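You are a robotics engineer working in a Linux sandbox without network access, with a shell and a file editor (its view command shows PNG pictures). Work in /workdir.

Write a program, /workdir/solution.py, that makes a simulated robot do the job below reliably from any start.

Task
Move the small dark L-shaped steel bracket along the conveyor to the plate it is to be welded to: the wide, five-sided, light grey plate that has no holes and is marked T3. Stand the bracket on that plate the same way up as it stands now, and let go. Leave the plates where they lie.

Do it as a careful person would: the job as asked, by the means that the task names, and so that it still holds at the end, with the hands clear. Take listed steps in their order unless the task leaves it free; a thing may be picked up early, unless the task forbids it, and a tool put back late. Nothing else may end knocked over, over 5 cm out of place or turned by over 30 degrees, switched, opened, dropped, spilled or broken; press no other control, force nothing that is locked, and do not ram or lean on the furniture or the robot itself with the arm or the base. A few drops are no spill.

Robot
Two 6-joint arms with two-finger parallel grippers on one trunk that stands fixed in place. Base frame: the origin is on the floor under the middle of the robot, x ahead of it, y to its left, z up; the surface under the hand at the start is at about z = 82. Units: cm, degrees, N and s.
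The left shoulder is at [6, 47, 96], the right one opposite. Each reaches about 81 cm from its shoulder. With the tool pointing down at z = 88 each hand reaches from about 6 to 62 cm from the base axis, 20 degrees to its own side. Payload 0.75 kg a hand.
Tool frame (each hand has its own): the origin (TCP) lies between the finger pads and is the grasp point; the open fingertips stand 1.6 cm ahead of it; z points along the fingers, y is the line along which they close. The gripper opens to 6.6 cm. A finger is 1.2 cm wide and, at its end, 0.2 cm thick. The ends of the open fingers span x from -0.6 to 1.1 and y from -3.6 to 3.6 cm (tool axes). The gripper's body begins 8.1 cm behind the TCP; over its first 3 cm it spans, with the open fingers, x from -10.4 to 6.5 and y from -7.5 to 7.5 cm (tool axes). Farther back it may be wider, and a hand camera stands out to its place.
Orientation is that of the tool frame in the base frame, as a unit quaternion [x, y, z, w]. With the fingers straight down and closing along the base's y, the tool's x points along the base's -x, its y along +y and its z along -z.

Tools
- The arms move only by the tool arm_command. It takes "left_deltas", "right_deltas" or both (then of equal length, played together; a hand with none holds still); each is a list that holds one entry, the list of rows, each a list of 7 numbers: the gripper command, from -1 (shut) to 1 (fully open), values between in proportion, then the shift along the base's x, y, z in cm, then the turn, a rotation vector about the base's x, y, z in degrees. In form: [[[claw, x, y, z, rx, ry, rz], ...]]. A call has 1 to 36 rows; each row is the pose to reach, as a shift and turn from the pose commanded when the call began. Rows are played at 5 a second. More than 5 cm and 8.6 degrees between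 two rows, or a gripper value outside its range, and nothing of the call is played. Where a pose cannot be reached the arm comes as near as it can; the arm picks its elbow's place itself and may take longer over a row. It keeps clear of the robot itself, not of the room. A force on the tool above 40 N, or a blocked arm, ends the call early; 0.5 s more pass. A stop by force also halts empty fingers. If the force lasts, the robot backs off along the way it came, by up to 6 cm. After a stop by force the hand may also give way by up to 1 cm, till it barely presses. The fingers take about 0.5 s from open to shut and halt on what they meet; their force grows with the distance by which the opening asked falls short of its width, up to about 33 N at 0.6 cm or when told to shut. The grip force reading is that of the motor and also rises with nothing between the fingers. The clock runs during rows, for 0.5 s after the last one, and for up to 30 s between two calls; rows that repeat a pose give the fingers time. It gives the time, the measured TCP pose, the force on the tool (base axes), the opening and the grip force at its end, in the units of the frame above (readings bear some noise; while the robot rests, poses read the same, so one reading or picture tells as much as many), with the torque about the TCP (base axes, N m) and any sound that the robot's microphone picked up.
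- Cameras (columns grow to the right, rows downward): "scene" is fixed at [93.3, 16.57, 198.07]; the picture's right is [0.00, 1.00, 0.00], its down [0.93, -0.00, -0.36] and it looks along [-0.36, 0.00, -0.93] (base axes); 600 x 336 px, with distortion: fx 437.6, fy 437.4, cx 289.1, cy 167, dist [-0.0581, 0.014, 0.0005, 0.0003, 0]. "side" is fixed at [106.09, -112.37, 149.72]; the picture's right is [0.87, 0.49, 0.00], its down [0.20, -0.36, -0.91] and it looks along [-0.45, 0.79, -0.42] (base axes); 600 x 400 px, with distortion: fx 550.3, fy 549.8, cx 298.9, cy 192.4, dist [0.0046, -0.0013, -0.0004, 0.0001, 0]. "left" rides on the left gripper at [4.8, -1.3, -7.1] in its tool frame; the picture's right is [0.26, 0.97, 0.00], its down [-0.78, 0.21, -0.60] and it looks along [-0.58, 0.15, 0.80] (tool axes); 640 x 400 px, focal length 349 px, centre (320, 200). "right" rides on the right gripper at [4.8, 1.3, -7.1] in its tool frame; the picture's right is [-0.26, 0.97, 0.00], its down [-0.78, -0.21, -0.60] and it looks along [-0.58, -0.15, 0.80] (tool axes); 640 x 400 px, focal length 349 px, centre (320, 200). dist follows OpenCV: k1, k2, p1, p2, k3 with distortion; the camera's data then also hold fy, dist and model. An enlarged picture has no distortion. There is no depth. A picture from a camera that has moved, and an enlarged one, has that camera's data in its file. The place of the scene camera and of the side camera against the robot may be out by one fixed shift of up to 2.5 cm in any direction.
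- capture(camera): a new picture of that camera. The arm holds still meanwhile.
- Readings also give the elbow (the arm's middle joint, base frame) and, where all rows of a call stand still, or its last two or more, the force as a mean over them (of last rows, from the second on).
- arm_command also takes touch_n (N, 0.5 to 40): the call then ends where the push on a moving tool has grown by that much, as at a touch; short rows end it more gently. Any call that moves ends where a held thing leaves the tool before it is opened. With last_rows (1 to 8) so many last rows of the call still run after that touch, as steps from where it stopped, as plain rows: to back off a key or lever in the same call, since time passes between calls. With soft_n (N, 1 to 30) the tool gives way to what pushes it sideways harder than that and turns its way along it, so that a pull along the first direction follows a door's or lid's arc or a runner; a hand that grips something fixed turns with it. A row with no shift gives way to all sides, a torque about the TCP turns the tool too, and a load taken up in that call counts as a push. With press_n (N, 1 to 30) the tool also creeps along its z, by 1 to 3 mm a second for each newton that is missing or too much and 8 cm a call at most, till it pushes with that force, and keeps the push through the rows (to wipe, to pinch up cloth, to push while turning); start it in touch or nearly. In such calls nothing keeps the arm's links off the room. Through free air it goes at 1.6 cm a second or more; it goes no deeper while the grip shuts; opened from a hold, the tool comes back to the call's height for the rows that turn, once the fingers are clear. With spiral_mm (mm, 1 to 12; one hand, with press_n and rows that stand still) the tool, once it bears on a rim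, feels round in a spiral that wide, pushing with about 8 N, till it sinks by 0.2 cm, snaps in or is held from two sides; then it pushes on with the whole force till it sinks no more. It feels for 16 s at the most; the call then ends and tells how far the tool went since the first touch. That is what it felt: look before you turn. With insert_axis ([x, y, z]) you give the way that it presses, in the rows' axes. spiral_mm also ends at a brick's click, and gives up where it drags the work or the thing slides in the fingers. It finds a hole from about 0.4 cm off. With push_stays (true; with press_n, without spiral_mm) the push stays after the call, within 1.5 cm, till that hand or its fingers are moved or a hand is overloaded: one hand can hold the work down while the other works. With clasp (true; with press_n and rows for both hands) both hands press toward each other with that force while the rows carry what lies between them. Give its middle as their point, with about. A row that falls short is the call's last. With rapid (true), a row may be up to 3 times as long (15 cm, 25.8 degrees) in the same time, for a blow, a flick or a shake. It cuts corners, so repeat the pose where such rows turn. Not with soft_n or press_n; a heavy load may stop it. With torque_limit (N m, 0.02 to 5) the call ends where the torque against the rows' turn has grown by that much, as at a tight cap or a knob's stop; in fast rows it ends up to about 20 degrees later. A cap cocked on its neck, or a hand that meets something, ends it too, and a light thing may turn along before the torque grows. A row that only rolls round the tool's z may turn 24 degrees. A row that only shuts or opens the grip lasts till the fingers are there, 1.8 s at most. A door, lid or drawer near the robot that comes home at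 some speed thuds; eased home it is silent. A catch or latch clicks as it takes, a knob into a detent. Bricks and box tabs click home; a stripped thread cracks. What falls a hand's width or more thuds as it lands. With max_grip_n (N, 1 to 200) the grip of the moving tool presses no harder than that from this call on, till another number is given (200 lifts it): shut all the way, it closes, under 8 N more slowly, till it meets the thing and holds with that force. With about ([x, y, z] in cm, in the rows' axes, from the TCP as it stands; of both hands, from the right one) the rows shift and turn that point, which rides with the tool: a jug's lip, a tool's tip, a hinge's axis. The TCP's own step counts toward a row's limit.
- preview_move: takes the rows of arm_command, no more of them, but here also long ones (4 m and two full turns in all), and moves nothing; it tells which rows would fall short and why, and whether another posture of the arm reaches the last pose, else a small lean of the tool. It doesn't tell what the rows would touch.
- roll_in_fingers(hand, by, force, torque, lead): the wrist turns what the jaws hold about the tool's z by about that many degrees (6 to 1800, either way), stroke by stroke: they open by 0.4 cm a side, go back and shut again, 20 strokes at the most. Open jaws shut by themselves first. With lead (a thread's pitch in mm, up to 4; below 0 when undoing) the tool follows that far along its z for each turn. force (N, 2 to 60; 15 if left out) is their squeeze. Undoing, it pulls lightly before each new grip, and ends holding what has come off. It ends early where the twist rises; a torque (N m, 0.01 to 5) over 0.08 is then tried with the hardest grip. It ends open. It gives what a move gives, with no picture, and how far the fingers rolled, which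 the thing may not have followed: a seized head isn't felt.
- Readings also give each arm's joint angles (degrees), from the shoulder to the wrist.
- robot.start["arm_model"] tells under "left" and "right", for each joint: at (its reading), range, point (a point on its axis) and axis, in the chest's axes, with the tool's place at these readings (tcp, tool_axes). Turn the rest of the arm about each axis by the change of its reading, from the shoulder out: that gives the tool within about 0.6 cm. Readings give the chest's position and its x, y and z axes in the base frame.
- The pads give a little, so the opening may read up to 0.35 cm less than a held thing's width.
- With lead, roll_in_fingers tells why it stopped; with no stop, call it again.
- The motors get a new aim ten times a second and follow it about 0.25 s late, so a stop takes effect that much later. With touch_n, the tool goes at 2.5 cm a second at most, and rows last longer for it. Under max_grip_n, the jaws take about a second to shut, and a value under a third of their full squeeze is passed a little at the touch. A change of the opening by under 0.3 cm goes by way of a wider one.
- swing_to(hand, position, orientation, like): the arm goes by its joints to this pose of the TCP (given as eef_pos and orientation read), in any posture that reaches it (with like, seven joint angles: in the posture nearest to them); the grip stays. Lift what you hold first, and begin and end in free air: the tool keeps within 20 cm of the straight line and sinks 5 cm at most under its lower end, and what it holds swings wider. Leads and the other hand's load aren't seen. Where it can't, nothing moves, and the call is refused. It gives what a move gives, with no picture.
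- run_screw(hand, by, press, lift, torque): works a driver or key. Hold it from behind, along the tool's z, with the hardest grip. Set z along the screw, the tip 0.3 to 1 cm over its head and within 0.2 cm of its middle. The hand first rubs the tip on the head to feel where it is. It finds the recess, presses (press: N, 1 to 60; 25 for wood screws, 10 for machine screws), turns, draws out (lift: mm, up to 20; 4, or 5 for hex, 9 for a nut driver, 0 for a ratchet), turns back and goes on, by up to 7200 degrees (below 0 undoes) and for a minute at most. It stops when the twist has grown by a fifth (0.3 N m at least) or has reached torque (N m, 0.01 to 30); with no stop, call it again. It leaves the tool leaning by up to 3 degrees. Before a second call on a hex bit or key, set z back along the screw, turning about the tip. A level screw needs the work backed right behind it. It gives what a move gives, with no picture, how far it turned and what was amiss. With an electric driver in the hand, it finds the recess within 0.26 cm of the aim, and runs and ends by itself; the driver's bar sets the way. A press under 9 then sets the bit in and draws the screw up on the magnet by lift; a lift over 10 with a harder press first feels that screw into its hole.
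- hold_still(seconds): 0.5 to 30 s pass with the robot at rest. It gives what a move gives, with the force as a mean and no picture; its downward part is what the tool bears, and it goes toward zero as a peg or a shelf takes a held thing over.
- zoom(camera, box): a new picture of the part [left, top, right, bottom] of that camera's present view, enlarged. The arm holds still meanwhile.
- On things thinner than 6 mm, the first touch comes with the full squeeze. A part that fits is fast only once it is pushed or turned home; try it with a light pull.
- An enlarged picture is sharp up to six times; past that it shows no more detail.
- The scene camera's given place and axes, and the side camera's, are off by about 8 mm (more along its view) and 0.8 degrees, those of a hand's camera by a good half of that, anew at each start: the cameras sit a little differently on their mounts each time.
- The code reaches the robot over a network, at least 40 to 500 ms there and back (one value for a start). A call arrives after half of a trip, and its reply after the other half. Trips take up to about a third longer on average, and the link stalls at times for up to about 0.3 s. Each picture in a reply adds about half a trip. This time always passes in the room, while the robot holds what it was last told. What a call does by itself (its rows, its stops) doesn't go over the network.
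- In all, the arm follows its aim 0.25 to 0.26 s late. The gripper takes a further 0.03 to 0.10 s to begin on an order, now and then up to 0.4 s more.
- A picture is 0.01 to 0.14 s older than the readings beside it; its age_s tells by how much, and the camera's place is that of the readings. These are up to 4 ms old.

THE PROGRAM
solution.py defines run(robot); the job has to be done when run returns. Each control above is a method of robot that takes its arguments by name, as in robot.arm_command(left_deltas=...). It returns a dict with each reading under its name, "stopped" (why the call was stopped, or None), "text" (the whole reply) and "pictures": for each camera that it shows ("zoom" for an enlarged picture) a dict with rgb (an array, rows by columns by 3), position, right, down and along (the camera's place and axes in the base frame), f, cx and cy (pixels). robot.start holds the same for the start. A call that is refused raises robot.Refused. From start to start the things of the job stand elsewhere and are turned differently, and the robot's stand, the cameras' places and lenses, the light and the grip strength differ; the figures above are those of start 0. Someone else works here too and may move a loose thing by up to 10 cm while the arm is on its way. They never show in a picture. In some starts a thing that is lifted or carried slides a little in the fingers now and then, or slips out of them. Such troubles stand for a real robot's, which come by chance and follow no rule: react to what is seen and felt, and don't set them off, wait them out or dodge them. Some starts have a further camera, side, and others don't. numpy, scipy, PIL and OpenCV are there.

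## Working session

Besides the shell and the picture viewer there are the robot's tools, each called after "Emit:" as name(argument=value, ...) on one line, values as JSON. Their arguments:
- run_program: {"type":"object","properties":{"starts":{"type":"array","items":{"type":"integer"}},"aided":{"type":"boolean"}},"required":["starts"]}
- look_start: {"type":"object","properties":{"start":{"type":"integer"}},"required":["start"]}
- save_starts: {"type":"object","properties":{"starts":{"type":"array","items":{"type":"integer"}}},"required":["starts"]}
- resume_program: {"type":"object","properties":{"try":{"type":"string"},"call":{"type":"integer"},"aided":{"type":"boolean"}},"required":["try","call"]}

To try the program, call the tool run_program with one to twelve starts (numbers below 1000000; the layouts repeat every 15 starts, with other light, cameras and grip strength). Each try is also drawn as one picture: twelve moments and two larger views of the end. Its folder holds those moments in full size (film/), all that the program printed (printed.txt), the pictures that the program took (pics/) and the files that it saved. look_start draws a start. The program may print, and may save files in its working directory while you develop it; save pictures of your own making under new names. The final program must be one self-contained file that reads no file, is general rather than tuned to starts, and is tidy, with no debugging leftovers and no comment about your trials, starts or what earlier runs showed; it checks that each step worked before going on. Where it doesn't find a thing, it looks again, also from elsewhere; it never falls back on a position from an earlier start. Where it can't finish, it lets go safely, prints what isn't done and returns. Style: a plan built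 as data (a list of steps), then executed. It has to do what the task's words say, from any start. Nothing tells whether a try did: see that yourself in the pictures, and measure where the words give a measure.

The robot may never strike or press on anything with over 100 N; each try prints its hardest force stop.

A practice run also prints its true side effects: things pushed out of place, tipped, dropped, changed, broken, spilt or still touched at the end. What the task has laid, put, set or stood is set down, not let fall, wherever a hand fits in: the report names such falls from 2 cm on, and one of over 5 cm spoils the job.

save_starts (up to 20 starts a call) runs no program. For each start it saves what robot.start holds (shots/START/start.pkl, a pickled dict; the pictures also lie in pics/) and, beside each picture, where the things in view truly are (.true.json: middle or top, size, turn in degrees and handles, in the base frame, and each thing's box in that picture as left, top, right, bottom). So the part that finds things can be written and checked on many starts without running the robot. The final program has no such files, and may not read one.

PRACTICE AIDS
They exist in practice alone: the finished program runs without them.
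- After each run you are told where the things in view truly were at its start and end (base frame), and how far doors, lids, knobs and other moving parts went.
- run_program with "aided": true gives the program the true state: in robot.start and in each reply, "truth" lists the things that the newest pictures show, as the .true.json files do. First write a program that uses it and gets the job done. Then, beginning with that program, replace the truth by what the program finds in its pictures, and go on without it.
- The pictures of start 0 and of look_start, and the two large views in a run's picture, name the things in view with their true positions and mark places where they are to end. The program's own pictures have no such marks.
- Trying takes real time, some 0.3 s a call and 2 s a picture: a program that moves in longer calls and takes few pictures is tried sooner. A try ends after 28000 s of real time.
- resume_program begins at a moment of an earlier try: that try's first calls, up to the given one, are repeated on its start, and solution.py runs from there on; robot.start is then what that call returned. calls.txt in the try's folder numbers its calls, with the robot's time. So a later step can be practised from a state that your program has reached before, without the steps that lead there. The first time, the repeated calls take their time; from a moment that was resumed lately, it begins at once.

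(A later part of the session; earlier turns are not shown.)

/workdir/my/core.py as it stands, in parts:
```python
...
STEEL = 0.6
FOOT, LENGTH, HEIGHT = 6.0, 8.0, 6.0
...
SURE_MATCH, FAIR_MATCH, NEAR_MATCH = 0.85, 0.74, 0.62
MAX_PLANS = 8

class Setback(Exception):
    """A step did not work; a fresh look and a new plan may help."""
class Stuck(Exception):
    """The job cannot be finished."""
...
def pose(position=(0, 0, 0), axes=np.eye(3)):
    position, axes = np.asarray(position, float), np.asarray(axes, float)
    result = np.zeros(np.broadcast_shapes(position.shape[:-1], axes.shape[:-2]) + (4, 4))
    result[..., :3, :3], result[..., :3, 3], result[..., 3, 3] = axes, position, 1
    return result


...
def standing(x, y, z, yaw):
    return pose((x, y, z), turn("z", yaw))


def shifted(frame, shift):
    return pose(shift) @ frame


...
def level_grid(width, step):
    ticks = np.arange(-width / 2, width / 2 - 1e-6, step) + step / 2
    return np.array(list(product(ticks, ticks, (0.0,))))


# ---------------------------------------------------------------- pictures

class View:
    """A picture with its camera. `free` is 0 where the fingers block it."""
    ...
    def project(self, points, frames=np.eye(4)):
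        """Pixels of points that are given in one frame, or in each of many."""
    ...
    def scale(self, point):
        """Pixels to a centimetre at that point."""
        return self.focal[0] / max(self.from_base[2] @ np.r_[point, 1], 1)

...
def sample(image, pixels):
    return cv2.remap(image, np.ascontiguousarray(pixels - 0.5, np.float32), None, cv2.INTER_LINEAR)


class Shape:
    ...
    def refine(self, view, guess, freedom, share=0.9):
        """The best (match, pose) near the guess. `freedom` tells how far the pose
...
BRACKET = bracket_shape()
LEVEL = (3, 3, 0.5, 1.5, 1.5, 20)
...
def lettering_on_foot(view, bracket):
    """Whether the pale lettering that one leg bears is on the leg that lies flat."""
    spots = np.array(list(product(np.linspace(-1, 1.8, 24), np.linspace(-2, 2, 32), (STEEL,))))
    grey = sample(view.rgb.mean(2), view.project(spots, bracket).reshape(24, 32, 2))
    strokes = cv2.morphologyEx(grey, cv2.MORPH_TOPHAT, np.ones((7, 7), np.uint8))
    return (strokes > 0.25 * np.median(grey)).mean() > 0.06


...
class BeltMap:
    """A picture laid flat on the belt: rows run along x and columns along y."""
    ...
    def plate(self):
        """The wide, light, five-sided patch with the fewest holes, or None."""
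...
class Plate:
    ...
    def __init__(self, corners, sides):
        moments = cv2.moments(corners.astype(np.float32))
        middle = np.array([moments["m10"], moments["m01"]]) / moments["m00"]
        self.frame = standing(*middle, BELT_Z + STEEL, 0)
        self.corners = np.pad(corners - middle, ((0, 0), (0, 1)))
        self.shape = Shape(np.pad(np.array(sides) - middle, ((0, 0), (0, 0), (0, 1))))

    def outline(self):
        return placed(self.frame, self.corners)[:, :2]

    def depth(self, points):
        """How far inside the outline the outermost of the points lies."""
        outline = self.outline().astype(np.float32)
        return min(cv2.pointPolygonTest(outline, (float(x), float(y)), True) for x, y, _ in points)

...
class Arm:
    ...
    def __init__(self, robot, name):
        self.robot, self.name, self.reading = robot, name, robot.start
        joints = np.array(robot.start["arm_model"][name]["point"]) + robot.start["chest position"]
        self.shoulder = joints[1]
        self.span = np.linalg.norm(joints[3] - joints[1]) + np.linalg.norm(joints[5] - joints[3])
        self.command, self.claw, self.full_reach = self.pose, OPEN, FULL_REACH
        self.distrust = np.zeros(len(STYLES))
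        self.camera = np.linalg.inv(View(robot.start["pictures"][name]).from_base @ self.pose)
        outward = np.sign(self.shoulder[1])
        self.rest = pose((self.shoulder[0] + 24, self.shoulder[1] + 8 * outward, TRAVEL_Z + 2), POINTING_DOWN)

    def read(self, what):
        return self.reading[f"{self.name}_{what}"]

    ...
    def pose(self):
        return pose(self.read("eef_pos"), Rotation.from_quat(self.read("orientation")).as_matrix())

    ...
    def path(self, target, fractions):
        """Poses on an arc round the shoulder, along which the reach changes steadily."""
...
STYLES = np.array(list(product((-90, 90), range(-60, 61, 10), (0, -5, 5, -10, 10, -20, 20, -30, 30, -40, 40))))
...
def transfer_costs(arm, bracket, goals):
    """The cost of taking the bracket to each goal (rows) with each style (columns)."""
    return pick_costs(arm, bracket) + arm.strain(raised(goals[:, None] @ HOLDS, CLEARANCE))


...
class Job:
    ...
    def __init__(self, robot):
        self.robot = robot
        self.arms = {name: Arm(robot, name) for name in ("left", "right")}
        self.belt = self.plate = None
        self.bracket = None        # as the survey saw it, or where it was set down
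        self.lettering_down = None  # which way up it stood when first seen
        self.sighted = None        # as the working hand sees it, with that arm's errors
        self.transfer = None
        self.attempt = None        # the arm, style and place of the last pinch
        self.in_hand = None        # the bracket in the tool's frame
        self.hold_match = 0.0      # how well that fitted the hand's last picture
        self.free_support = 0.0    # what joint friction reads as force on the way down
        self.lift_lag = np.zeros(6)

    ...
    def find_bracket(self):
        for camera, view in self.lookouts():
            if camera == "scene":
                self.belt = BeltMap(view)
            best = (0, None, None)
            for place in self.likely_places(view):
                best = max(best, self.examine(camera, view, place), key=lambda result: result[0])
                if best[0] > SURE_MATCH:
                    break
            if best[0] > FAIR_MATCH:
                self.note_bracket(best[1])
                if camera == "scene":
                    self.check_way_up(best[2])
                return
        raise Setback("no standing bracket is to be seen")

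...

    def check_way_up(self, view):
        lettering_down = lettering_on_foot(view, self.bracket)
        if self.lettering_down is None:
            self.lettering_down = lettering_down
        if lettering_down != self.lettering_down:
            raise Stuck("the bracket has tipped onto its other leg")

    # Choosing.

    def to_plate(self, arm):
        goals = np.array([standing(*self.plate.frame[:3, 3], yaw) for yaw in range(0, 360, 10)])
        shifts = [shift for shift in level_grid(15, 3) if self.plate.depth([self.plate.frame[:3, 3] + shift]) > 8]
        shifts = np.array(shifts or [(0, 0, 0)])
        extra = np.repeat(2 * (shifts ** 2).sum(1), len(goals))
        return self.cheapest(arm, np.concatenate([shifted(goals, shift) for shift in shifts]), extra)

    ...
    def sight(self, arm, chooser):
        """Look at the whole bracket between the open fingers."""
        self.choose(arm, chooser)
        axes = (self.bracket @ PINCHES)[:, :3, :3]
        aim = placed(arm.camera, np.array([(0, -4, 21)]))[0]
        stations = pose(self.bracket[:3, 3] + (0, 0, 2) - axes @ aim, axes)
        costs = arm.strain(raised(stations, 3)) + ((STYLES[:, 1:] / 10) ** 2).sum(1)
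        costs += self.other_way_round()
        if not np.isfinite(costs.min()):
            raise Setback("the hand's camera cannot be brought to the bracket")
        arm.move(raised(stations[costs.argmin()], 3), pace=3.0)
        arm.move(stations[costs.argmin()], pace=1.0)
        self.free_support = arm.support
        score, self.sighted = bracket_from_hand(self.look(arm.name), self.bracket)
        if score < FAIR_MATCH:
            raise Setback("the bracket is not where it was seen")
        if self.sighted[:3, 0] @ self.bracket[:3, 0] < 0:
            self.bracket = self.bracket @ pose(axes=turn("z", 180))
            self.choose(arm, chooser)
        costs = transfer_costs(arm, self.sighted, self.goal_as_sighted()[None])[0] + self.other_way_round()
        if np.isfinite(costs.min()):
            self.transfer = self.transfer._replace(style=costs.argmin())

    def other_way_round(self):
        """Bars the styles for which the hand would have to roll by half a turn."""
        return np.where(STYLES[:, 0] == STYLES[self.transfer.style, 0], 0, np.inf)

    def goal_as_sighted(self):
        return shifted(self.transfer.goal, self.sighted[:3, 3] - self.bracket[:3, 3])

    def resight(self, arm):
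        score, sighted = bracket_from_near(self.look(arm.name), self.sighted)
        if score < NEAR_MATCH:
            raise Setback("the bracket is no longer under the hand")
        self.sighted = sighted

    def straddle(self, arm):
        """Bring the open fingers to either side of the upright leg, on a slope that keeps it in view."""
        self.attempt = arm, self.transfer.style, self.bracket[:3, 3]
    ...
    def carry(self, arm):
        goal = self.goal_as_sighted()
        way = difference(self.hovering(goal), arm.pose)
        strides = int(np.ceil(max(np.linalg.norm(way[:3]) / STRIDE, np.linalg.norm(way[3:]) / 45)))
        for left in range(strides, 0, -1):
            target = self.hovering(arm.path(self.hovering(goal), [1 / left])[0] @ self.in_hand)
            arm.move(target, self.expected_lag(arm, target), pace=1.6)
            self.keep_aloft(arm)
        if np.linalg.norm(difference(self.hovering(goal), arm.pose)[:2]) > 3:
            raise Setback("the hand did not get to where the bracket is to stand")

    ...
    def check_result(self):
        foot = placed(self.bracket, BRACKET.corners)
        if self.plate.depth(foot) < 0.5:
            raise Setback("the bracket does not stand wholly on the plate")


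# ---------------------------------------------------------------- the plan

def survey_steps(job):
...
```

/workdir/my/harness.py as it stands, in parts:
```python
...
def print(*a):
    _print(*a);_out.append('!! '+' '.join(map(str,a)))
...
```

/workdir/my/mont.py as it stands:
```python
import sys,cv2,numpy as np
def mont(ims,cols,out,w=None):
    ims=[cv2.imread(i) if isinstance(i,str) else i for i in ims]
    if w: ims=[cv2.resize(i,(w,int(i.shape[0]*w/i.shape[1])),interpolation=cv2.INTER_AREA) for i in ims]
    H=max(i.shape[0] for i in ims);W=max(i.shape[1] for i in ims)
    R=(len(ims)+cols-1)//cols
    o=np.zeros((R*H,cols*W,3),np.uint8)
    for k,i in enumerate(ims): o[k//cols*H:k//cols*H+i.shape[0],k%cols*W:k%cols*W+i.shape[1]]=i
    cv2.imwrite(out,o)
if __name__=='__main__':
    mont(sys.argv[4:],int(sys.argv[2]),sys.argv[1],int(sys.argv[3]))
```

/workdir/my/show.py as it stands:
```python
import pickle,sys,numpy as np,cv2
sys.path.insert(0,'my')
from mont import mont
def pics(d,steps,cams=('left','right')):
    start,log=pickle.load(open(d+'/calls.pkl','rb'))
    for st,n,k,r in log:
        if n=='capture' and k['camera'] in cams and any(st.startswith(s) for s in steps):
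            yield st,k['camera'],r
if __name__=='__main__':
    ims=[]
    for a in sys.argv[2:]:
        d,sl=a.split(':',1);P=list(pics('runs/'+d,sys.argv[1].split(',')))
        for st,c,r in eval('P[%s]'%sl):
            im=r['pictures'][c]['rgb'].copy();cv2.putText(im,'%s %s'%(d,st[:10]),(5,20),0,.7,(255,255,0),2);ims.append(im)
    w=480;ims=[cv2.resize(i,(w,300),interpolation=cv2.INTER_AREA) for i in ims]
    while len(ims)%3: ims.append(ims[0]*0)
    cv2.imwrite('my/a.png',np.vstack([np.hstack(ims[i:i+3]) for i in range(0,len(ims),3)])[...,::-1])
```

View /workdir/runs/009_start28/film.png

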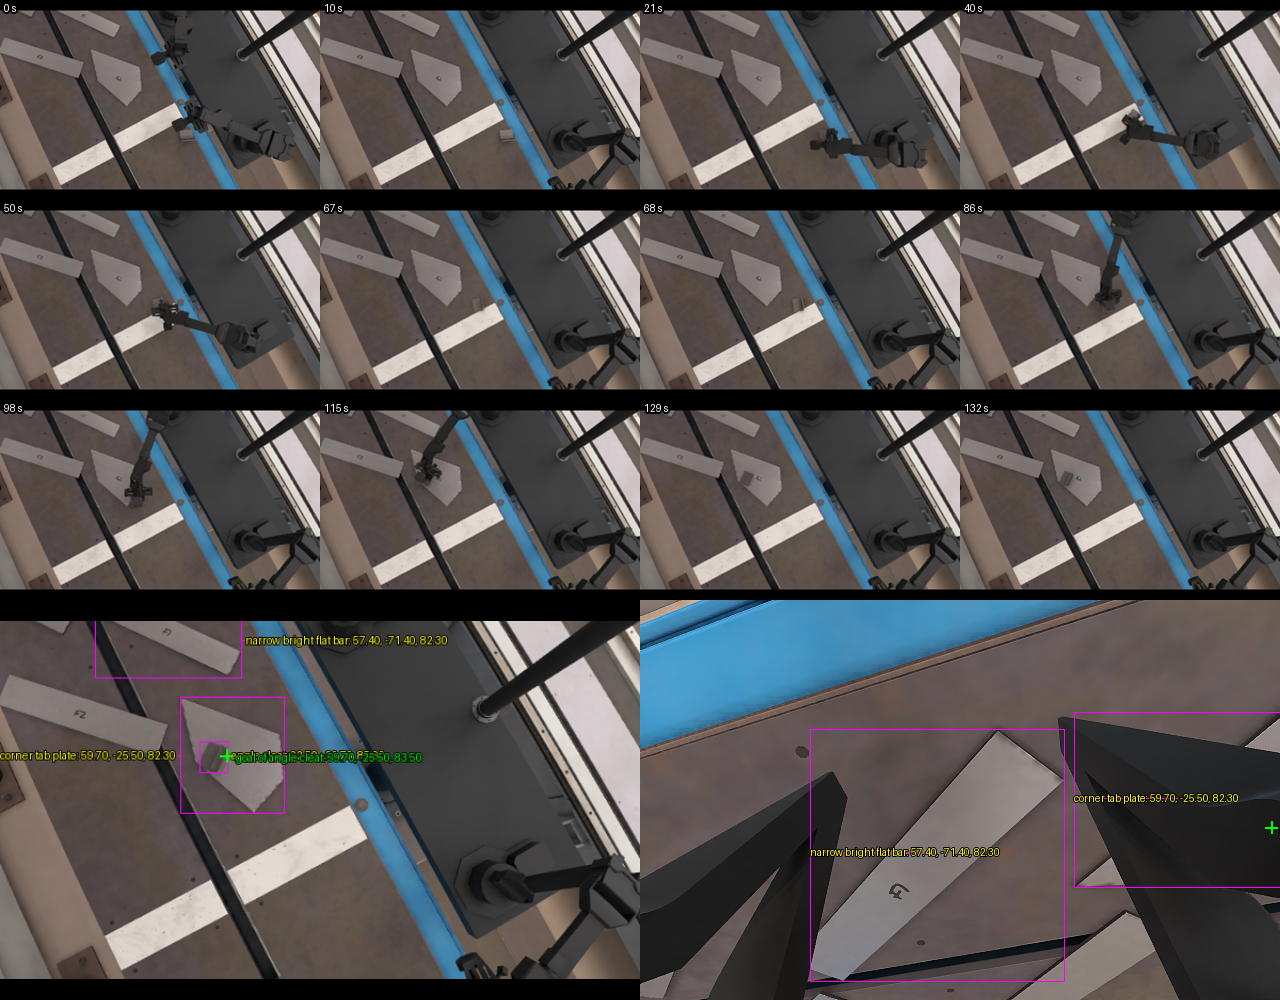

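```bash
cd /workdir && export OMP_NUM_THREADS=1 OPENBLAS_NUM_THREADS=1 && egrep 'from_afar 0.[89]|from_hand' runs/009_start28/out.txt runs/009_start31/out.txt | cut -c10-130; cat > my/let.py <<'E'
import pickle,glob,sys,numpy as np
sys.path.insert(0,'my')
from core import *
Z=[]
for d in sorted(sum([glob.glob('runs/%s_start*'%a) for a in sys.argv[1:]],[])):
    start,log=pickle.load(open(d+'/calls.pkl','rb'))
    L=[l for l in open(d+'/out.txt') if l.startswith('bracket_from_afar')]
    zs=[(k,r) for st,n,k,r in log if n=='zoom']
    last=None
    for l,(k,r) in zip(L,zs):
        if float(l.split()[1])>.85 and k['camera']=='scene':
            p=[float(x) for x in l.split('[')[1].split(']')[0].split()]
            if last is not None and np.hypot(p[0]-last[0],p[1]-last[1])<1: continue
            last=p
            yaw=float(l.split('] y')[1].split()[0])
            v=View(r['pictures']['zoom']);s,B=BRACKET.refine(v,standing(p[0],p[1],p[2]-3,yaw),LEVEL)
            Z.append((d[5:],r['pictures']['zoom'],B))
pickle.dump(Z,open('my/zooms.pkl','wb'));print(len(Z))
E
python3 my/let.py 008 009; python3 - <<'E'
import pickle,sys,numpy as np
sys.path.insert(0,'/workdir/my')
from core import *
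Z=pickle.load(open('/workdir/my/zooms.pkl','rb'))
ims=[]
for n,p,B in Z:
    v=View(p)
    spots = np.array(list(product(np.linspace(-1, 1.8, 24), np.linspace(-2, 2, 32), (STEEL,))))
    grey = sample(v.rgb.mean(2), v.project(spots, B).reshape(24, 32, 2))
    st = cv2.morphologyEx(grey, cv2.MORPH_TOPHAT, np.ones((7, 7), np.uint8))
    f=(st > 0.25 * np.median(grey)).mean()
    c=v.project([(0,0,2.5)],B)[0];r=6.5*v.scale(B[:3,3])
    im=cv2.resize(cv2.getRectSubPix(p['rgb'],(int(2*r),int(2*r)),(float(c[0]),float(c[1]))),(160,160))
    cv2.putText(im,'%s %.2f'%(n[2:3]+n[9:],f),(2,12),0,.45,(255,255,0),1);ims.append((f,im))
ims.sort(key=lambda x:-x[0]);ims=[i for _,i in ims][:32]
cv2.imwrite('/workdir/my/a.png',np.vstack([np.hstack(ims[i:i+8]) for i in range(0,32,8)])[...,::-1])
import json,glob
for s in (0,3,7,12):
    st=pickle.load(open(f'/workdir/shots/{s}/start.pkl','rb'));pl=BeltMap(View(st['pictures']['scene'])).plate()
    o=pl.outline().astype(np.float32);c=pl.frame[:2,3]
    print(s,np.round(o-c,1).tolist(),'depth %.1f'%pl.depth([pl.frame[:3,3]]),'rect',np.round(cv2.minAreaRect(o)[0]-c,1),'circ',np.round(cv2.minEnclosingCircle(o)[0]-c,1),'depth at marked %.1f'%pl.depth([pl.frame[:3,3]+(3.8,-1.4,0)]))
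E
```

```text
start28/out.txt:bracket_from_afar 0.97 [37.6 25.5 84.5] y-114 t1 true ([35.4, 26.9, 85.0], -113.0, 0)
start28/out.txt:bracket_from_hand 0.89 [35.9 26.2 84.8] y-110 t1 true ([35.4, 26.9, 85.0], -113.0, 0)
start28/out.txt:bracket_from_afar 0.96 [44. 1.5 84.7] y-18 t0 true ([42.1, 2.7, 85.0], -18.0, 0)
start28/out.txt:bracket_from_hand 0.96 [42.5 3.1 85.2] y-17 t1 true ([42.1, 2.7, 85.0], -18.0, 0)
start28/out.txt:bracket_from_afar 0.93 [64. -27.8 85.4] y-52 t1 true ([62.5, -26.7, 85.6], -52.0, 0)
start31/out.txt:bracket_from_afar 0.97 [39.5 21.1 84.7] y70 t1 true ([39.3, 20.7, 85.0], 70.0, 0)
start31/out.txt:bracket_from_hand 0.92 [40.2 19.7 84.2] y71 t2 true ([39.3, 20.7, 85.0], 70.0, 0)
start31/out.txt:bracket_from_afar 0.94 [42.5 0.4 84.5] y-1 t1 true ([42.3, -0.1, 85.0], -1.0, 0)
start31/out.txt:bracket_from_hand 0.94 [43. 0.4 85.2] y-3 t1 true ([42.3, -0.1, 85.0], -1.0, 0)
start31/out.txt:bracket_from_afar 0.93 [62.2 -22.3 85.3] y-38 t1 true ([62.0, -22.9, 85.6], -39.0, 0)
start31/out.txt:bracket_from_afar 0.93 [62.2 -22.3 85.4] y-38 t1 true ([62.0, -22.9, 85.6], -39.0, 0)
start31/out.txt:bracket_from_hand 0.81 [62.5 -23. 85.9] y-40 t2 true ([62.0, -22.9, 85.6], -39.0, 0)
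start31/out.txt:bracket_from_afar 0.96 [56. -23.2 85.6] y-38 t1 true ([55.8, -23.9, 85.6], -38.0, 0)
83
0 [[-9.1, 13.5], [2.5, 18.3], [11.3, -1.7], [7.7, -22.5], [-13.9, 0.7]] depth 9.6 rect [ 0.2 -4. ] circ [ 4.2 -2.2] depth at marked 6.7
3 [[-8.6, 14.4], [3.4, 18.4], [11.4, -2.4], [7.4, -22.8], [-14.2, 0.4]] depth 9.8 rect [-0.2 -4. ] circ [ 3.7 -2.4] depth at marked 6.8
7 [[-9.4, 13.8], [3.4, 18.6], [11.8, -4.2], [7.4, -22.6], [-14.2, 0.6]] depth 9.6 rect [-0.4 -4.1] circ [ 3.9 -2.2] depth at marked 6.5
12 [[-12.9, 1.1], [-8.5, 11.5], [4.3, 16.3], [12.3, -4.5], [11.9, -7.3], [1.1, -17.3], [-11.7, -2.9]] depth 9.9 rect [-0.5 -1.7] circ [ 2.7 -0.5] depth at marked 6.8
```

View /workdir/my/a.png

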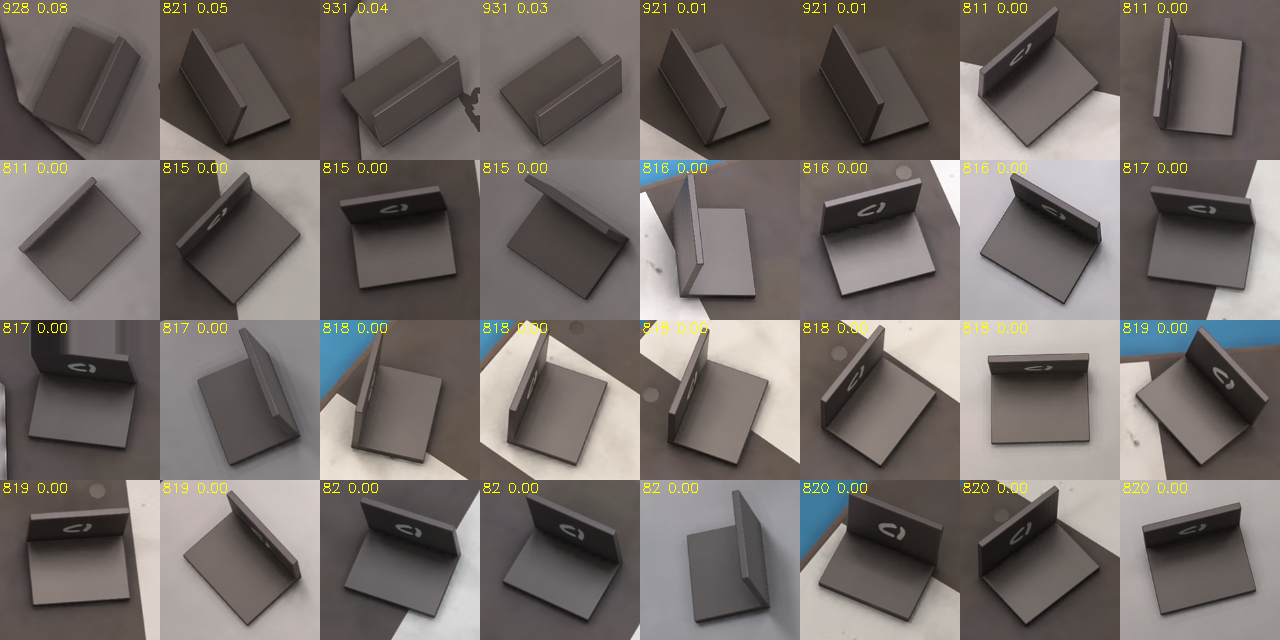

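```bash
cd /workdir && python3 my/stats.py 009 | cut -c1-190; grep -B7 -A6 'slipped out' runs/009_start4/out.txt | cut -c1-125; grep -B3 'not where it' runs/009_start4/out.txt | cut -c1-125;  echo; grep -B5 -A12 'slid to' runs/009_start23/out.txt | cut -c1-125; echo;  grep -B5 -A1 'slid to' runs/009_start26/out.txt | cut -c1-125
```

```text
009_start21 afar 5 0.92/0.49 hand 0.83 near [0.06, 0.75, 0.77] hold 0.75 slid 1 tcpz 5.3 F 27.0 r 52.5 h 1.7..3.9 tilt 7 rel [(85.0, 0), (85.7, 2)] ['-90 -20 0', '-90 -20 0', '90 30 0']
009_start23 afar 6 0.94/0.29 hand 0.89 near [0.78, 0.78, 0.79] hold 0.78 slid 2 tcpz 6.8 F 30.0 r 53.2 h 0.1..4.3 tilt 6 rel [(85.0, 0), (85.7, 3)] ['-90 -30 0', '-90 -30 0', '-90 -10 0', '9
009_start24 afar 3 0.95/0.00 hand 0.93 near [0.84, 0.88, 0.9] hold 0.86 slid 0 tcpz 4.1 F 30.0 r 52.2 h 1.7..3.8 tilt 4 rel [(85.0, 0), (85.6, 1)] ['-90 -20 0', '90 30 0']
009_start26 afar 5 0.94/0.00 hand 0.9 near [0.8, 0.81, 0.84] hold 0.83 slid 4 tcpz 6.9 F 27.0 r 56.0 h 0.1..4.2 tilt 6 rel [(85.0, 0), (85.8, 3)] ['-90 -20 0', '90 -10 0', '-90 -20 0', '90 3
009_start27 afar 3 0.97/0.00 hand 0.88 near [0.79, 0.84, 0.86] hold 0.8 slid 1 tcpz 3.8 F 28.0 r 53.7 h 2.0..4.2 tilt 5 rel [(85.0, 0), (85.8, 3)] ['-90 -30 0', '90 30 0']
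009_start28 afar 4 0.93/0.47 hand 0.89 near [0.82, 0.84, 0.87] hold 0.75 slid 1 tcpz 3.6 F 31.0 r 54.4 h 1.1..3.6 tilt 3 rel [(85.0, 0), (85.6, 0)] ['90 -20 0', '90 30 0']
009_start29 afar 3 0.95/0.00 hand 0.95 near [0.76, 0.82, 0.89] hold 0.83 slid 0 tcpz 3.6 F 25.0 r 53.5 h 1.6..3.8 tilt 4 rel [(85.0, 1), (85.6, 0)] ['-90 -20 0', '90 30 0']
009_start30 afar 3 0.96/0.00 hand 0.79 near [0.7, 0.74, 0.75] hold 0.75 slid 0 tcpz 3.4 F 28.0 r 53.1 h 1.5..3.7 tilt 5 rel [(85.0, 0), (85.6, 0)] ['-90 -40 0', '90 20 0']
009_start31 afar 6 0.93/0.50 hand 0.81 near [0.77, 0.78, 0.81] hold 0.84 slid 0 tcpz 3.6 F 27.0 r 55.9 h 1.0..4.6 tilt 2 rel [(85.0, 0), (85.6, 0), (85.6, 0)] ['-90 -30 0', '90 30 0', '90 30
009_start32 afar 3 0.96/0.00 hand 0.83 near [0.73, 0.74, 0.79] hold 0.79 slid 1 tcpz 3.7 F 30.0 r 52.5 h 1.1..4.2 tilt 3 rel [(85.0, 0), (85.6, 1)] ['-90 -50 0', '90 30 0']
009_start33 afar 5 0.93/0.65 hand 0.87 near [0.32, 0.78, 0.81] hold 0.82 slid 1 tcpz 3.6 F 27.0 r 54.2 h 1.7..4.3 tilt 3 rel [(85.0, 0), (85.6, 0)] ['-90 -30 0', '-90 -30 0', '90 30 0']
009_start4 afar 5 0.94/0.00 hand 0.69 near [0.78, 0.83, 0.86] hold 0.86 slid 0 tcpz 3.3 F 25.0 r 51.4 h 2.0..3.9 tilt 5 rel [(85.0, 0), (85.6, 0)] ['-90 -30 0', '90 20 0', '90 30 0']
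r t=118 n=3 [37.8 -2.1 84.5] lag=[-0.1 -0.2 0.2] Fz=2.6 w=0.58 r=50.0 F=15
lift it
r t=121 n=6 [37.3 -2.8 84.9] lag=[-0.5 -0.7 -2.3] Fz=-10.7 w=0.58 r=50.5 F=13
r t=122 n=5 [38.1 -2.3 86.4] lag=[-0.3 -1. -3.2] Fz=-11.8 w=0.58 r=50.7 F=13
HOLD 0.88 tcp [-3.3 0.2 3.1] [41.4 -2.7 86.4] y-2 t5 gap 1.0 true ([40.9, -3.0, 87.0], -3.0, 0)
r t=124 n=4 [38.2 -1.8 89.5] lag=[-0.3 -0.2 -1.7] Fz=-3.9 w=0.00 r=50.5 F=17
HOLD 0.88 tcp [-3.3 0.2 3.1] [41.5 -2.1 89.4] y-2 t2 gap 4.2 true ([40.9, -3.0, 87.0], -3.0, 0)
!! Setback: could not lift it: the bracket slipped out of the fingers
r t=126 n=3 [38.2 -1.8 89.5] lag=[-0.3 -0.2 -1.7] Fz=-3.2 w=6.61 r=50.5 F=16
r t=128 n=7 [37.9 -3. 95.4] lag=[-0.4 -0.1 -2.3] Fz=-9.1 w=6.61 r=51.4 F=10
move the hands clear
r t=131 n=8 [35.3 -5.7 100.5] lag=[0. 0.3 -1.5] Fz=-0.8 w=6.61 r=50.9 F=13
r t=137 n=26 [30.4 -55.1 106.2] lag=[0.4 -0.1 0.2] Fz=3.1 w=6.61 r=39.9 F=13
find the plate
r t=83 n=27 [38.6 -5.6 96.2] lag=[-0. -0.5 -0.1] Fz=-3.5 w=6.61 r=49.8 F=19
r t=85 n=6 [38.8 -5.3 93.9] lag=[0.1 -0.2 0.6] Fz=6.5 w=6.61 r=48.9 F=8
bracket_from_hand 0.69 [41. -1.7 83.5] y-1 t11 true ([39.9, -2.8, 85.0], -1.0, 0)
!! Setback: could not look at the bracket from the right hand: the bracket is not where it was seen

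HOLD 0.83 tcp [-2.6 -1.9 6.7] [45.1 30.7 86.7] y34 t3 gap 0.9 true ([45.4, 30.1, 86.1], 30.0, 5)
l t=44 n=4 [44.3 27.5 92.2] lag=[-0.3 0.3 -1.3] Fz=-6.8 w=0.57 r=37.9 F=17
HOLD 0.78 tcp [-2.6 -1.8 6.7] [45.5 30.5 88.6] y33 t1 gap 2.9 true ([45.7, 29.9, 87.9], 30.0, 3)
l t=46 n=7 [44.5 21.7 92.3] lag=[-0.5 0.4 -0.1] Fz=-5.2 w=0.57 r=41.1 F=17
HOLD 0.91 tcp [-2.6 -1.9 6.8] [46. 24.4 88.4] y24 t2 gap 2.8 true ([46.2, 23.7, 87.9], 22.0, 2)
!! Setback: could not carry it: the bracket has slid to the fingertips
l t=49 n=6 [44.2 21.7 90.9] lag=[-0.4 0.1 0.2] Fz=2.8 w=0.57 r=40.7 F=4
l t=50 n=4 [44.2 21.8 90.4] lag=[-0.4 0.2 0.2] Fz=2.9 w=0.57 r=40.6 F=3
l t=52 n=4 [44.2 21.9 89.9] lag=[-0.4 0.3 0.2] Fz=3.0 w=0.57 r=40.4 F=4
l t=53 n=4 [44.3 21.8 89.7] lag=[-0.3 0.2 0.5] Fz=4.5 w=0.57 r=40.3 F=5
l t=55 n=4 [44.4 21.8 89.5] lag=[-0.2 0.2 0.8] Fz=8.8 w=0.57 r=40.2 F=10
l t=56 n=4 [44.4 21.8 89.5] lag=[-0.2 0.2 0.4] Fz=2.2 w=0.57 r=40.2 F=9
l t=58 n=3 [44.4 21.8 89.5] lag=[-0.2 0.2 0.4] Fz=2.2 w=6.56 r=40.2 F=7
l t=60 n=7 [43.6 23.4 94.4] lag=[-0.5 0.1 -1.3] Fz=-8.6 w=6.56 r=41.3 F=9
move the hands clear
l t=62 n=7 [39.7 25.1 101.] lag=[-0.2 0.1 -1.] Fz=-8.4 w=6.56 r=41.5 F=9
l t=66 n=18 [30.3 55.1 106.3] lag=[0.3 0.1 0.3] Fz=4.6 w=6.56 r=39.9 F=13
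find the plate
--
lift it
l t=93 n=6 [43. 23.9 87.2] lag=[-0.9 0.3 -1.8] Fz=-14.7 w=0.59 r=37.6 F=15
l t=95 n=5 [44.1 23.6 89.6] lag=[-0.8 0.4 -1.3] Fz=-6.4 w=0.59 r=37.9 F=4
bracket_in_fingers 0.91 [46.3 24.8 85.8] y24 t2 true ([46.2, 24.0, 85.1], 20.0, 1)
HOLD 0.91 tcp [-2.6 -0.3 6.7] [46.3 24.8 85.8] y24 t2 gap -0.1 true ([46.2, 24.0, 85.1], 20.0, 1)
!! Setback: could not lift it: the bracket has slid to the fingertips
l t=97 n=5 [43.8 23.8 89.5] lag=[-0.4 0.2 -0.1] Fz=-0.1 w=0.59 r=37.9 F=3
l t=98 n=4 [43.8 23.7 89.5] lag=[-0.4 0.2 0.3] Fz=4.2 w=0.59 r=37.8 F=5
l t=100 n=4 [43.9 23.7 89.5] lag=[-0.2 0.1 0.8] Fz=9.4 w=0.59 r=37.8 F=10
l t=102 n=4 [43.9 23.7 89.5] lag=[-0.2 0.1 0.4] Fz=3.4 w=0.59 r=37.8 F=2
l t=103 n=3 [43.9 23.8 89.4] lag=[-0.3 0.2 0.3] Fz=1.2 w=6.59 r=37.8 F=1
l t=105 n=7 [42.9 25.6 94.6] lag=[-0.6 0.2 -1.] Fz=-9.1 w=6.59 r=38.8 F=9
move the hands clear
l t=107 n=7 [39. 27. 101.1] lag=[-0.1 0.1 -0.9] Fz=-8.7 w=6.59 r=39.2 F=9
l t=112 n=18 [30. 54.9 105.9] lag=[-0. -0.1 -0.1] Fz=-8.3 w=6.59 r=39.5 F=8
find the plate
find the bracket
bracket_from_afar 0.95 [46.8 22.9 84.3] y20 t1 true ([46.0, 24.1, 85.0], 20.0, 0)

l t=46 n=5 [48.8 23.6 86.4] lag=[-1. 0.5 -2.7] Fz=-12.7 w=0.56 r=52.3 F=13
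HOLD 0.96 tcp [-2.8 -0.1 2.9] [51.1 21.9 86.3] y-39 t4 gap 1.5 true ([51.2, 22.0, 86.8], -35.0, 2)
l t=48 n=4 [49.3 23.6 88.3] lag=[-0.5 0.3 -1.6] Fz=-2.6 w=0.56 r=51.4 F=22
bracket_in_fingers 0.97 [51.7 21.9 84.5] y-39 t2 true ([51.9, 21.9, 85.1], -34.0, 3)
HOLD 0.97 tcp [-2.9 -0.1 6.9] [51.7 21.9 84.5] y-39 t2 gap -0.2 true ([51.9, 21.9, 85.1], -34.0, 3)
!! Setback: could not lift it: the bracket has slid to the fingertips
l t=51 n=5 [48.8 23.9 88.4] lag=[-0.6 0.4 -0.2] Fz=-0.1 w=0.56 r=51.4 F=22
--
HOLD 0.91 tcp [-2.6 0. 3.2] [51.5 22.4 87.] y-39 t7 gap 1.8 true ([51.5, 22.1, 87.4], -34.0, 1)
carry it
l t=104 n=7 [47.1 18.1 88.4] lag=[-0.1 0.6 -1.9] Fz=-3.4 w=0.56 r=51.0 F=23
bracket_in_fingers 0.98 [50. 17.7 84.7] y-32 t4 true ([50.0, 17.4, 85.1], -25.0, 2)
HOLD 0.98 tcp [-2.6 -0.9 6.8] [50. 17.7 84.7] y-32 t4 gap -0.2 true ([50.0, 17.4, 85.1], -25.0, 2)
!! Setback: could not carry it: the bracket has slid to the fingertips
l t=106 n=5 [47.1 18. 88.4] lag=[-0.1 -0. -0.3] Fz=5.8 w=0.56 r=50.9 F=21
```

```bash
cd /workdir && export OMP_NUM_THREADS=1 && egrep 'from_hand|afar' runs/009_start4/out.txt | cut -c1-110; python3 my/show.py look 009_start4:1:3 009_start30:0:1 009_start31:2:3 009_start32:0:1 007_start6:0:1
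```

```text
bracket_from_afar 0.94 [36.4 21.8 84.6] y-56 t2 true ([36.8, 21.1, 85.0], -56.0, 0)
bracket_from_hand 0.92 [37.2 20.4 84.7] y-55 t3 true ([36.8, 21.1, 85.0], -56.0, 0)
bracket_from_afar 0.97 [41.5 2.9 84.7] y-1 t1 true ([41.9, 2.0, 85.0], -2.0, 0)
bracket_from_hand 0.69 [41. -1.7 83.5] y-1 t11 true ([39.9, -2.8, 85.0], -1.0, 0)
bracket_from_afar 0.97 [39.5 -1.8 84.6] y-2 t1 true ([39.9, -2.8, 85.0], -1.0, 0)
bracket_from_hand 0.90 [41.1 -3.2 84.6] y-1 t3 true ([39.9, -2.8, 85.0], -1.0, 0)
bracket_from_afar 0.97 [40.7 -1.3 84.6] y-1 t1 true ([41.1, -2.2, 85.0], -1.0, 0)
bracket_from_hand 0.91 [42.4 -2.5 84.3] y-0 t4 true ([41.1, -2.2, 85.0], -1.0, 0)
bracket_from_afar 0.95 [55.2 -22.8 85.3] y-41 t1 true ([55.8, -24.1, 85.6], -42.0, 0)
```

View /workdir/my/a.png

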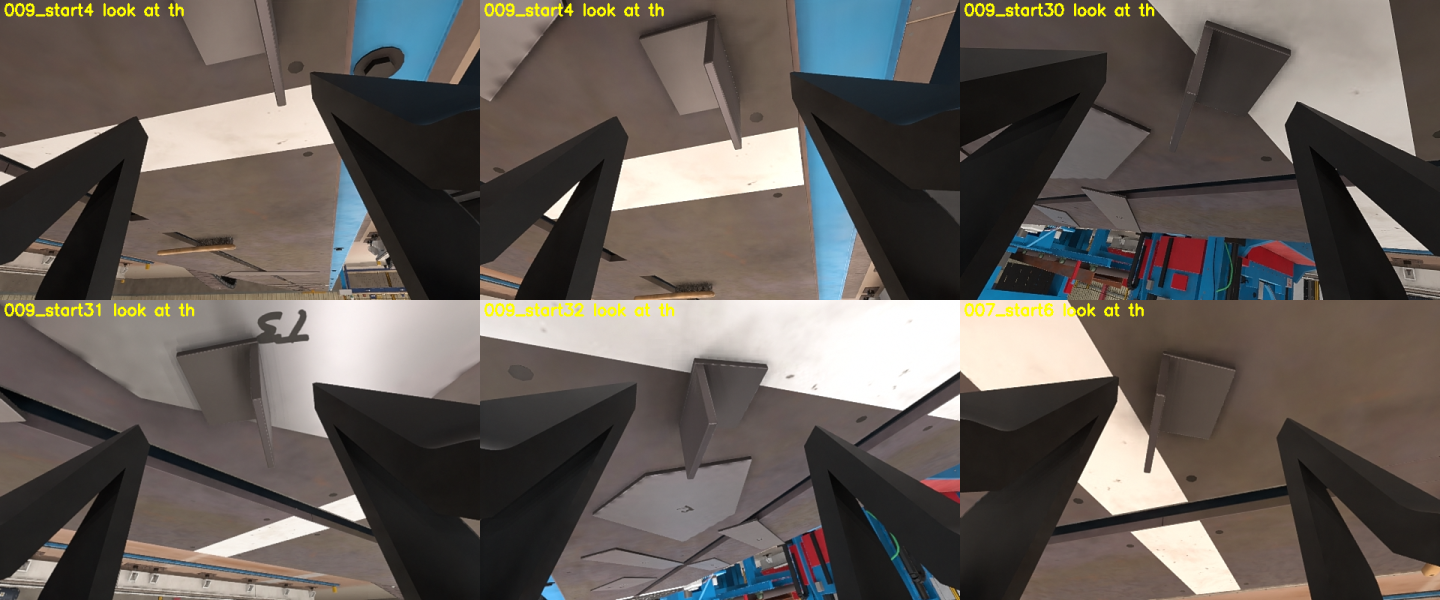

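```bash
cd /workdir && export OMP_NUM_THREADS=1 OPENBLAS_NUM_THREADS=1 && python3 - <<'E'
s=open('my/core.py').read()
def rep(a,b,n=1):
    global s
    assert s.count(a)==n,(a,s.count(a))
    s=s.replace(a,b)
# offset between the cameras
rep('''        if score < FAIR_MATCH:
            raise Setback("the bracket is not where it was seen")
''','''        if score < NEAR_MATCH:
            raise Setback("the bracket is not where it was seen")
        usual, arm.offset = arm.offset, self.sighted[:3, 3] - self.bracket[:3, 3]
        if min(np.linalg.norm(arm.offset), np.linalg.norm(arm.offset - usual)) > MAX_DISAGREEMENT:
            raise Setback("the hand sees the bracket elsewhere")
''')
rep('''        if score < NEAR_MATCH:
            raise Setback("the bracket is no longer under the hand")
''','''        if score < NEAR_MATCH or np.linalg.norm(sighted[:3, 3] - self.sighted[:3, 3]) > MAX_DISAGREEMENT:
            raise Setback("the bracket is no longer under the hand")
''')
rep("MAX_PLANS = 8","MAX_DISAGREEMENT = 3.5\nMAX_PLANS = 12")
rep('''        self.distrust = np.zeros(len(STYLES))
''','''        self.offset = np.zeros(3)  # from where the survey sees a thing to where this hand does
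        self.distrust = np.zeros(len(STYLES))
''')
rep('''    def goal_as_sighted(self):
        return shifted(self.transfer.goal, self.sighted[:3, 3] - self.bracket[:3, 3])

''','')
rep("        costs = transfer_costs(arm, self.sighted, self.goal_as_sighted()[None])[0] + self.other_way_round()\n",
"        goal = shifted(self.transfer.goal, arm.offset)\n        costs = transfer_costs(arm, self.sighted, goal[None])[0] + self.other_way_round()\n")
rep("goal = self.goal_as_sighted()","goal = shifted(self.transfer.goal, arm.offset)")
# lettering
rep('''    """Whether the pale lettering that one leg bears is on the leg that lies flat."""
    spots = np.array(list(product(np.linspace(-1, 1.8, 24), np.linspace(-2, 2, 32), (STEEL,))))
    grey = sample(view.rgb.mean(2), view.project(spots, bracket).reshape(24, 32, 2))
    strokes = cv2.morphologyEx(grey, cv2.MORPH_TOPHAT, np.ones((7, 7), np.uint8))
    return (strokes > 0.25 * np.median(grey)).mean() > 0.06
''','''    """Whether the pale lettering that one leg bears is on the leg that lies flat;
    None where the upright leg hides that part of the foot."""
    eye = np.linalg.solve(bracket, np.r_[view.eye, 1])
    shin = STEEL - FOOT / 2
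    if shin + (shin - eye[0]) * (HEIGHT - STEEL) / (eye[2] - HEIGHT) > -1.2:
        return None
    spots = np.array(list(product(np.linspace(-1, 1.8, 24), np.linspace(-2, 2, 32), (STEEL,))))
    grey = sample(view.rgb.mean(2), view.project(spots, bracket).reshape(24, 32, 2))
    strokes = cv2.morphologyEx(grey, cv2.MORPH_TOPHAT, np.ones((7, 7), np.uint8))
    return bool((strokes > 0.25 * np.median(grey)).mean() > 0.06)
''')
rep('''    def check_way_up(self, view):
        lettering_down = lettering_on_foot(view, self.bracket)
        if self.lettering_down is None:
            self.lettering_down = lettering_down
        if lettering_down != self.lettering_down:
            raise Stuck("the bracket has tipped onto its other leg")

''','')
rep('''                    self.check_way_up(best[2])
''','''                    self.ways_up.append(lettering_on_foot(best[2], self.bracket))
''')
rep('''        self.lettering_down = None  # which way up it stood when first seen
''','''        self.ways_up = []          # whether its lettering was on the foot, for each survey
''')
rep('''            raise Setback("the bracket does not stand wholly on the plate")
''','''            raise Setback("the bracket does not stand wholly on the plate")
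        ways_up = [way for way in self.ways_up if way is not None]
        if ways_up[:1] != ways_up[-1:]:
            raise Stuck("it has tipped onto its other leg")
''')
# middle of the plate
rep('''        middle = np.array([moments["m10"], moments["m01"]]) / moments["m00"]
''','''        centroid = np.array([moments["m10"], moments["m01"]]) / moments["m00"]
        middle = (centroid + cv2.minEnclosingCircle(corners.astype(np.float32))[0]) / 2
''')
rep("level_grid(15, 3) if self.plate.depth([self.plate.frame[:3, 3] + shift]) > 8]","level_grid(14, 2) if self.plate.depth([self.plate.frame[:3, 3] + shift]) > 7.7]")
rep("extra = np.repeat(2 * (shifts ** 2)","extra = np.repeat(3 * (shifts ** 2)")
open('my/core.py','w').write(s)
E
python3 - <<'E'
import pickle,sys,numpy as np
sys.path.insert(0,'/workdir/my')
from core import *
from collections import Counter
Z=pickle.load(open('/workdir/my/zooms.pkl','rb'))
print('as they stand',Counter(lettering_on_foot(View(p),B) for n,p,B in Z))
swap=pose((-3,0,3),np.array([[0,0,1],[0,-1,0],[1,0,0.]]))
R=[]
for n,p,B in Z:
    v=View(p);e=np.linalg.solve(B,np.r_[v.eye,1])[:3];c=e[0]/np.linalg.norm(e)
    if c>0.25: R.append(lettering_on_foot(v,B@swap))
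print('lettered leg taken as the foot',Counter(R))
for s in range(20):
    st=pickle.load(open(f'/workdir/shots/{s}/start.pkl','rb'));pl=BeltMap(View(st['pictures']['scene'])).plate()
    print(s,np.round(pl.frame[:2,3],1),'%.1f'%pl.depth([pl.frame[:3,3]]),len(pl.corners),end=' | ')
E
cat my/core.py my/harness.py > solution.py
```

```text
as they stand Counter({False: 72, None: 11})
lettered leg taken as the foot Counter({True: 20})
0 [ 58.6 -23. ] 8.2 5 | 1 [ 58.3 -27.2] 8.3 5 | 2 [ 61.3 -23.4] 8.1 5 | 3 [ 62.6 -26. ] 8.5 5 | 4 [ 57.3 -24.2] 8.2 5 | 5 [ 58.7 -26.5] 8.7 6 | 6 [ 57.2 -19.5] 8.8 6 | 7 [ 58.  -29.3] 8.2 5 | 8 [ 57.1 -27.1] 8.8 5 | 9 [ 58.3 -29.8] 8.3 6 | 10 [ 57.9 -25.1] 8.4 5 | 11 [ 58.8 -19.7] 8.8 5 | 12 [ 56.4 -22.9] 8.7 7 | 13 [ 60.  -24.9] 8.2 5 | 14 [ 58.3 -20.8] 8.5 5 | 15 [ 55.4 -24.5] 8.3 5 | 16 [ 59.5 -25.3] 8.3 6 | 17 [ 62.  -23.9] 8.4 5 | 18 [ 62.8 -25.7] 8.4 8 | 19 [ 57.  -26.8] 8.3 5 | 
```

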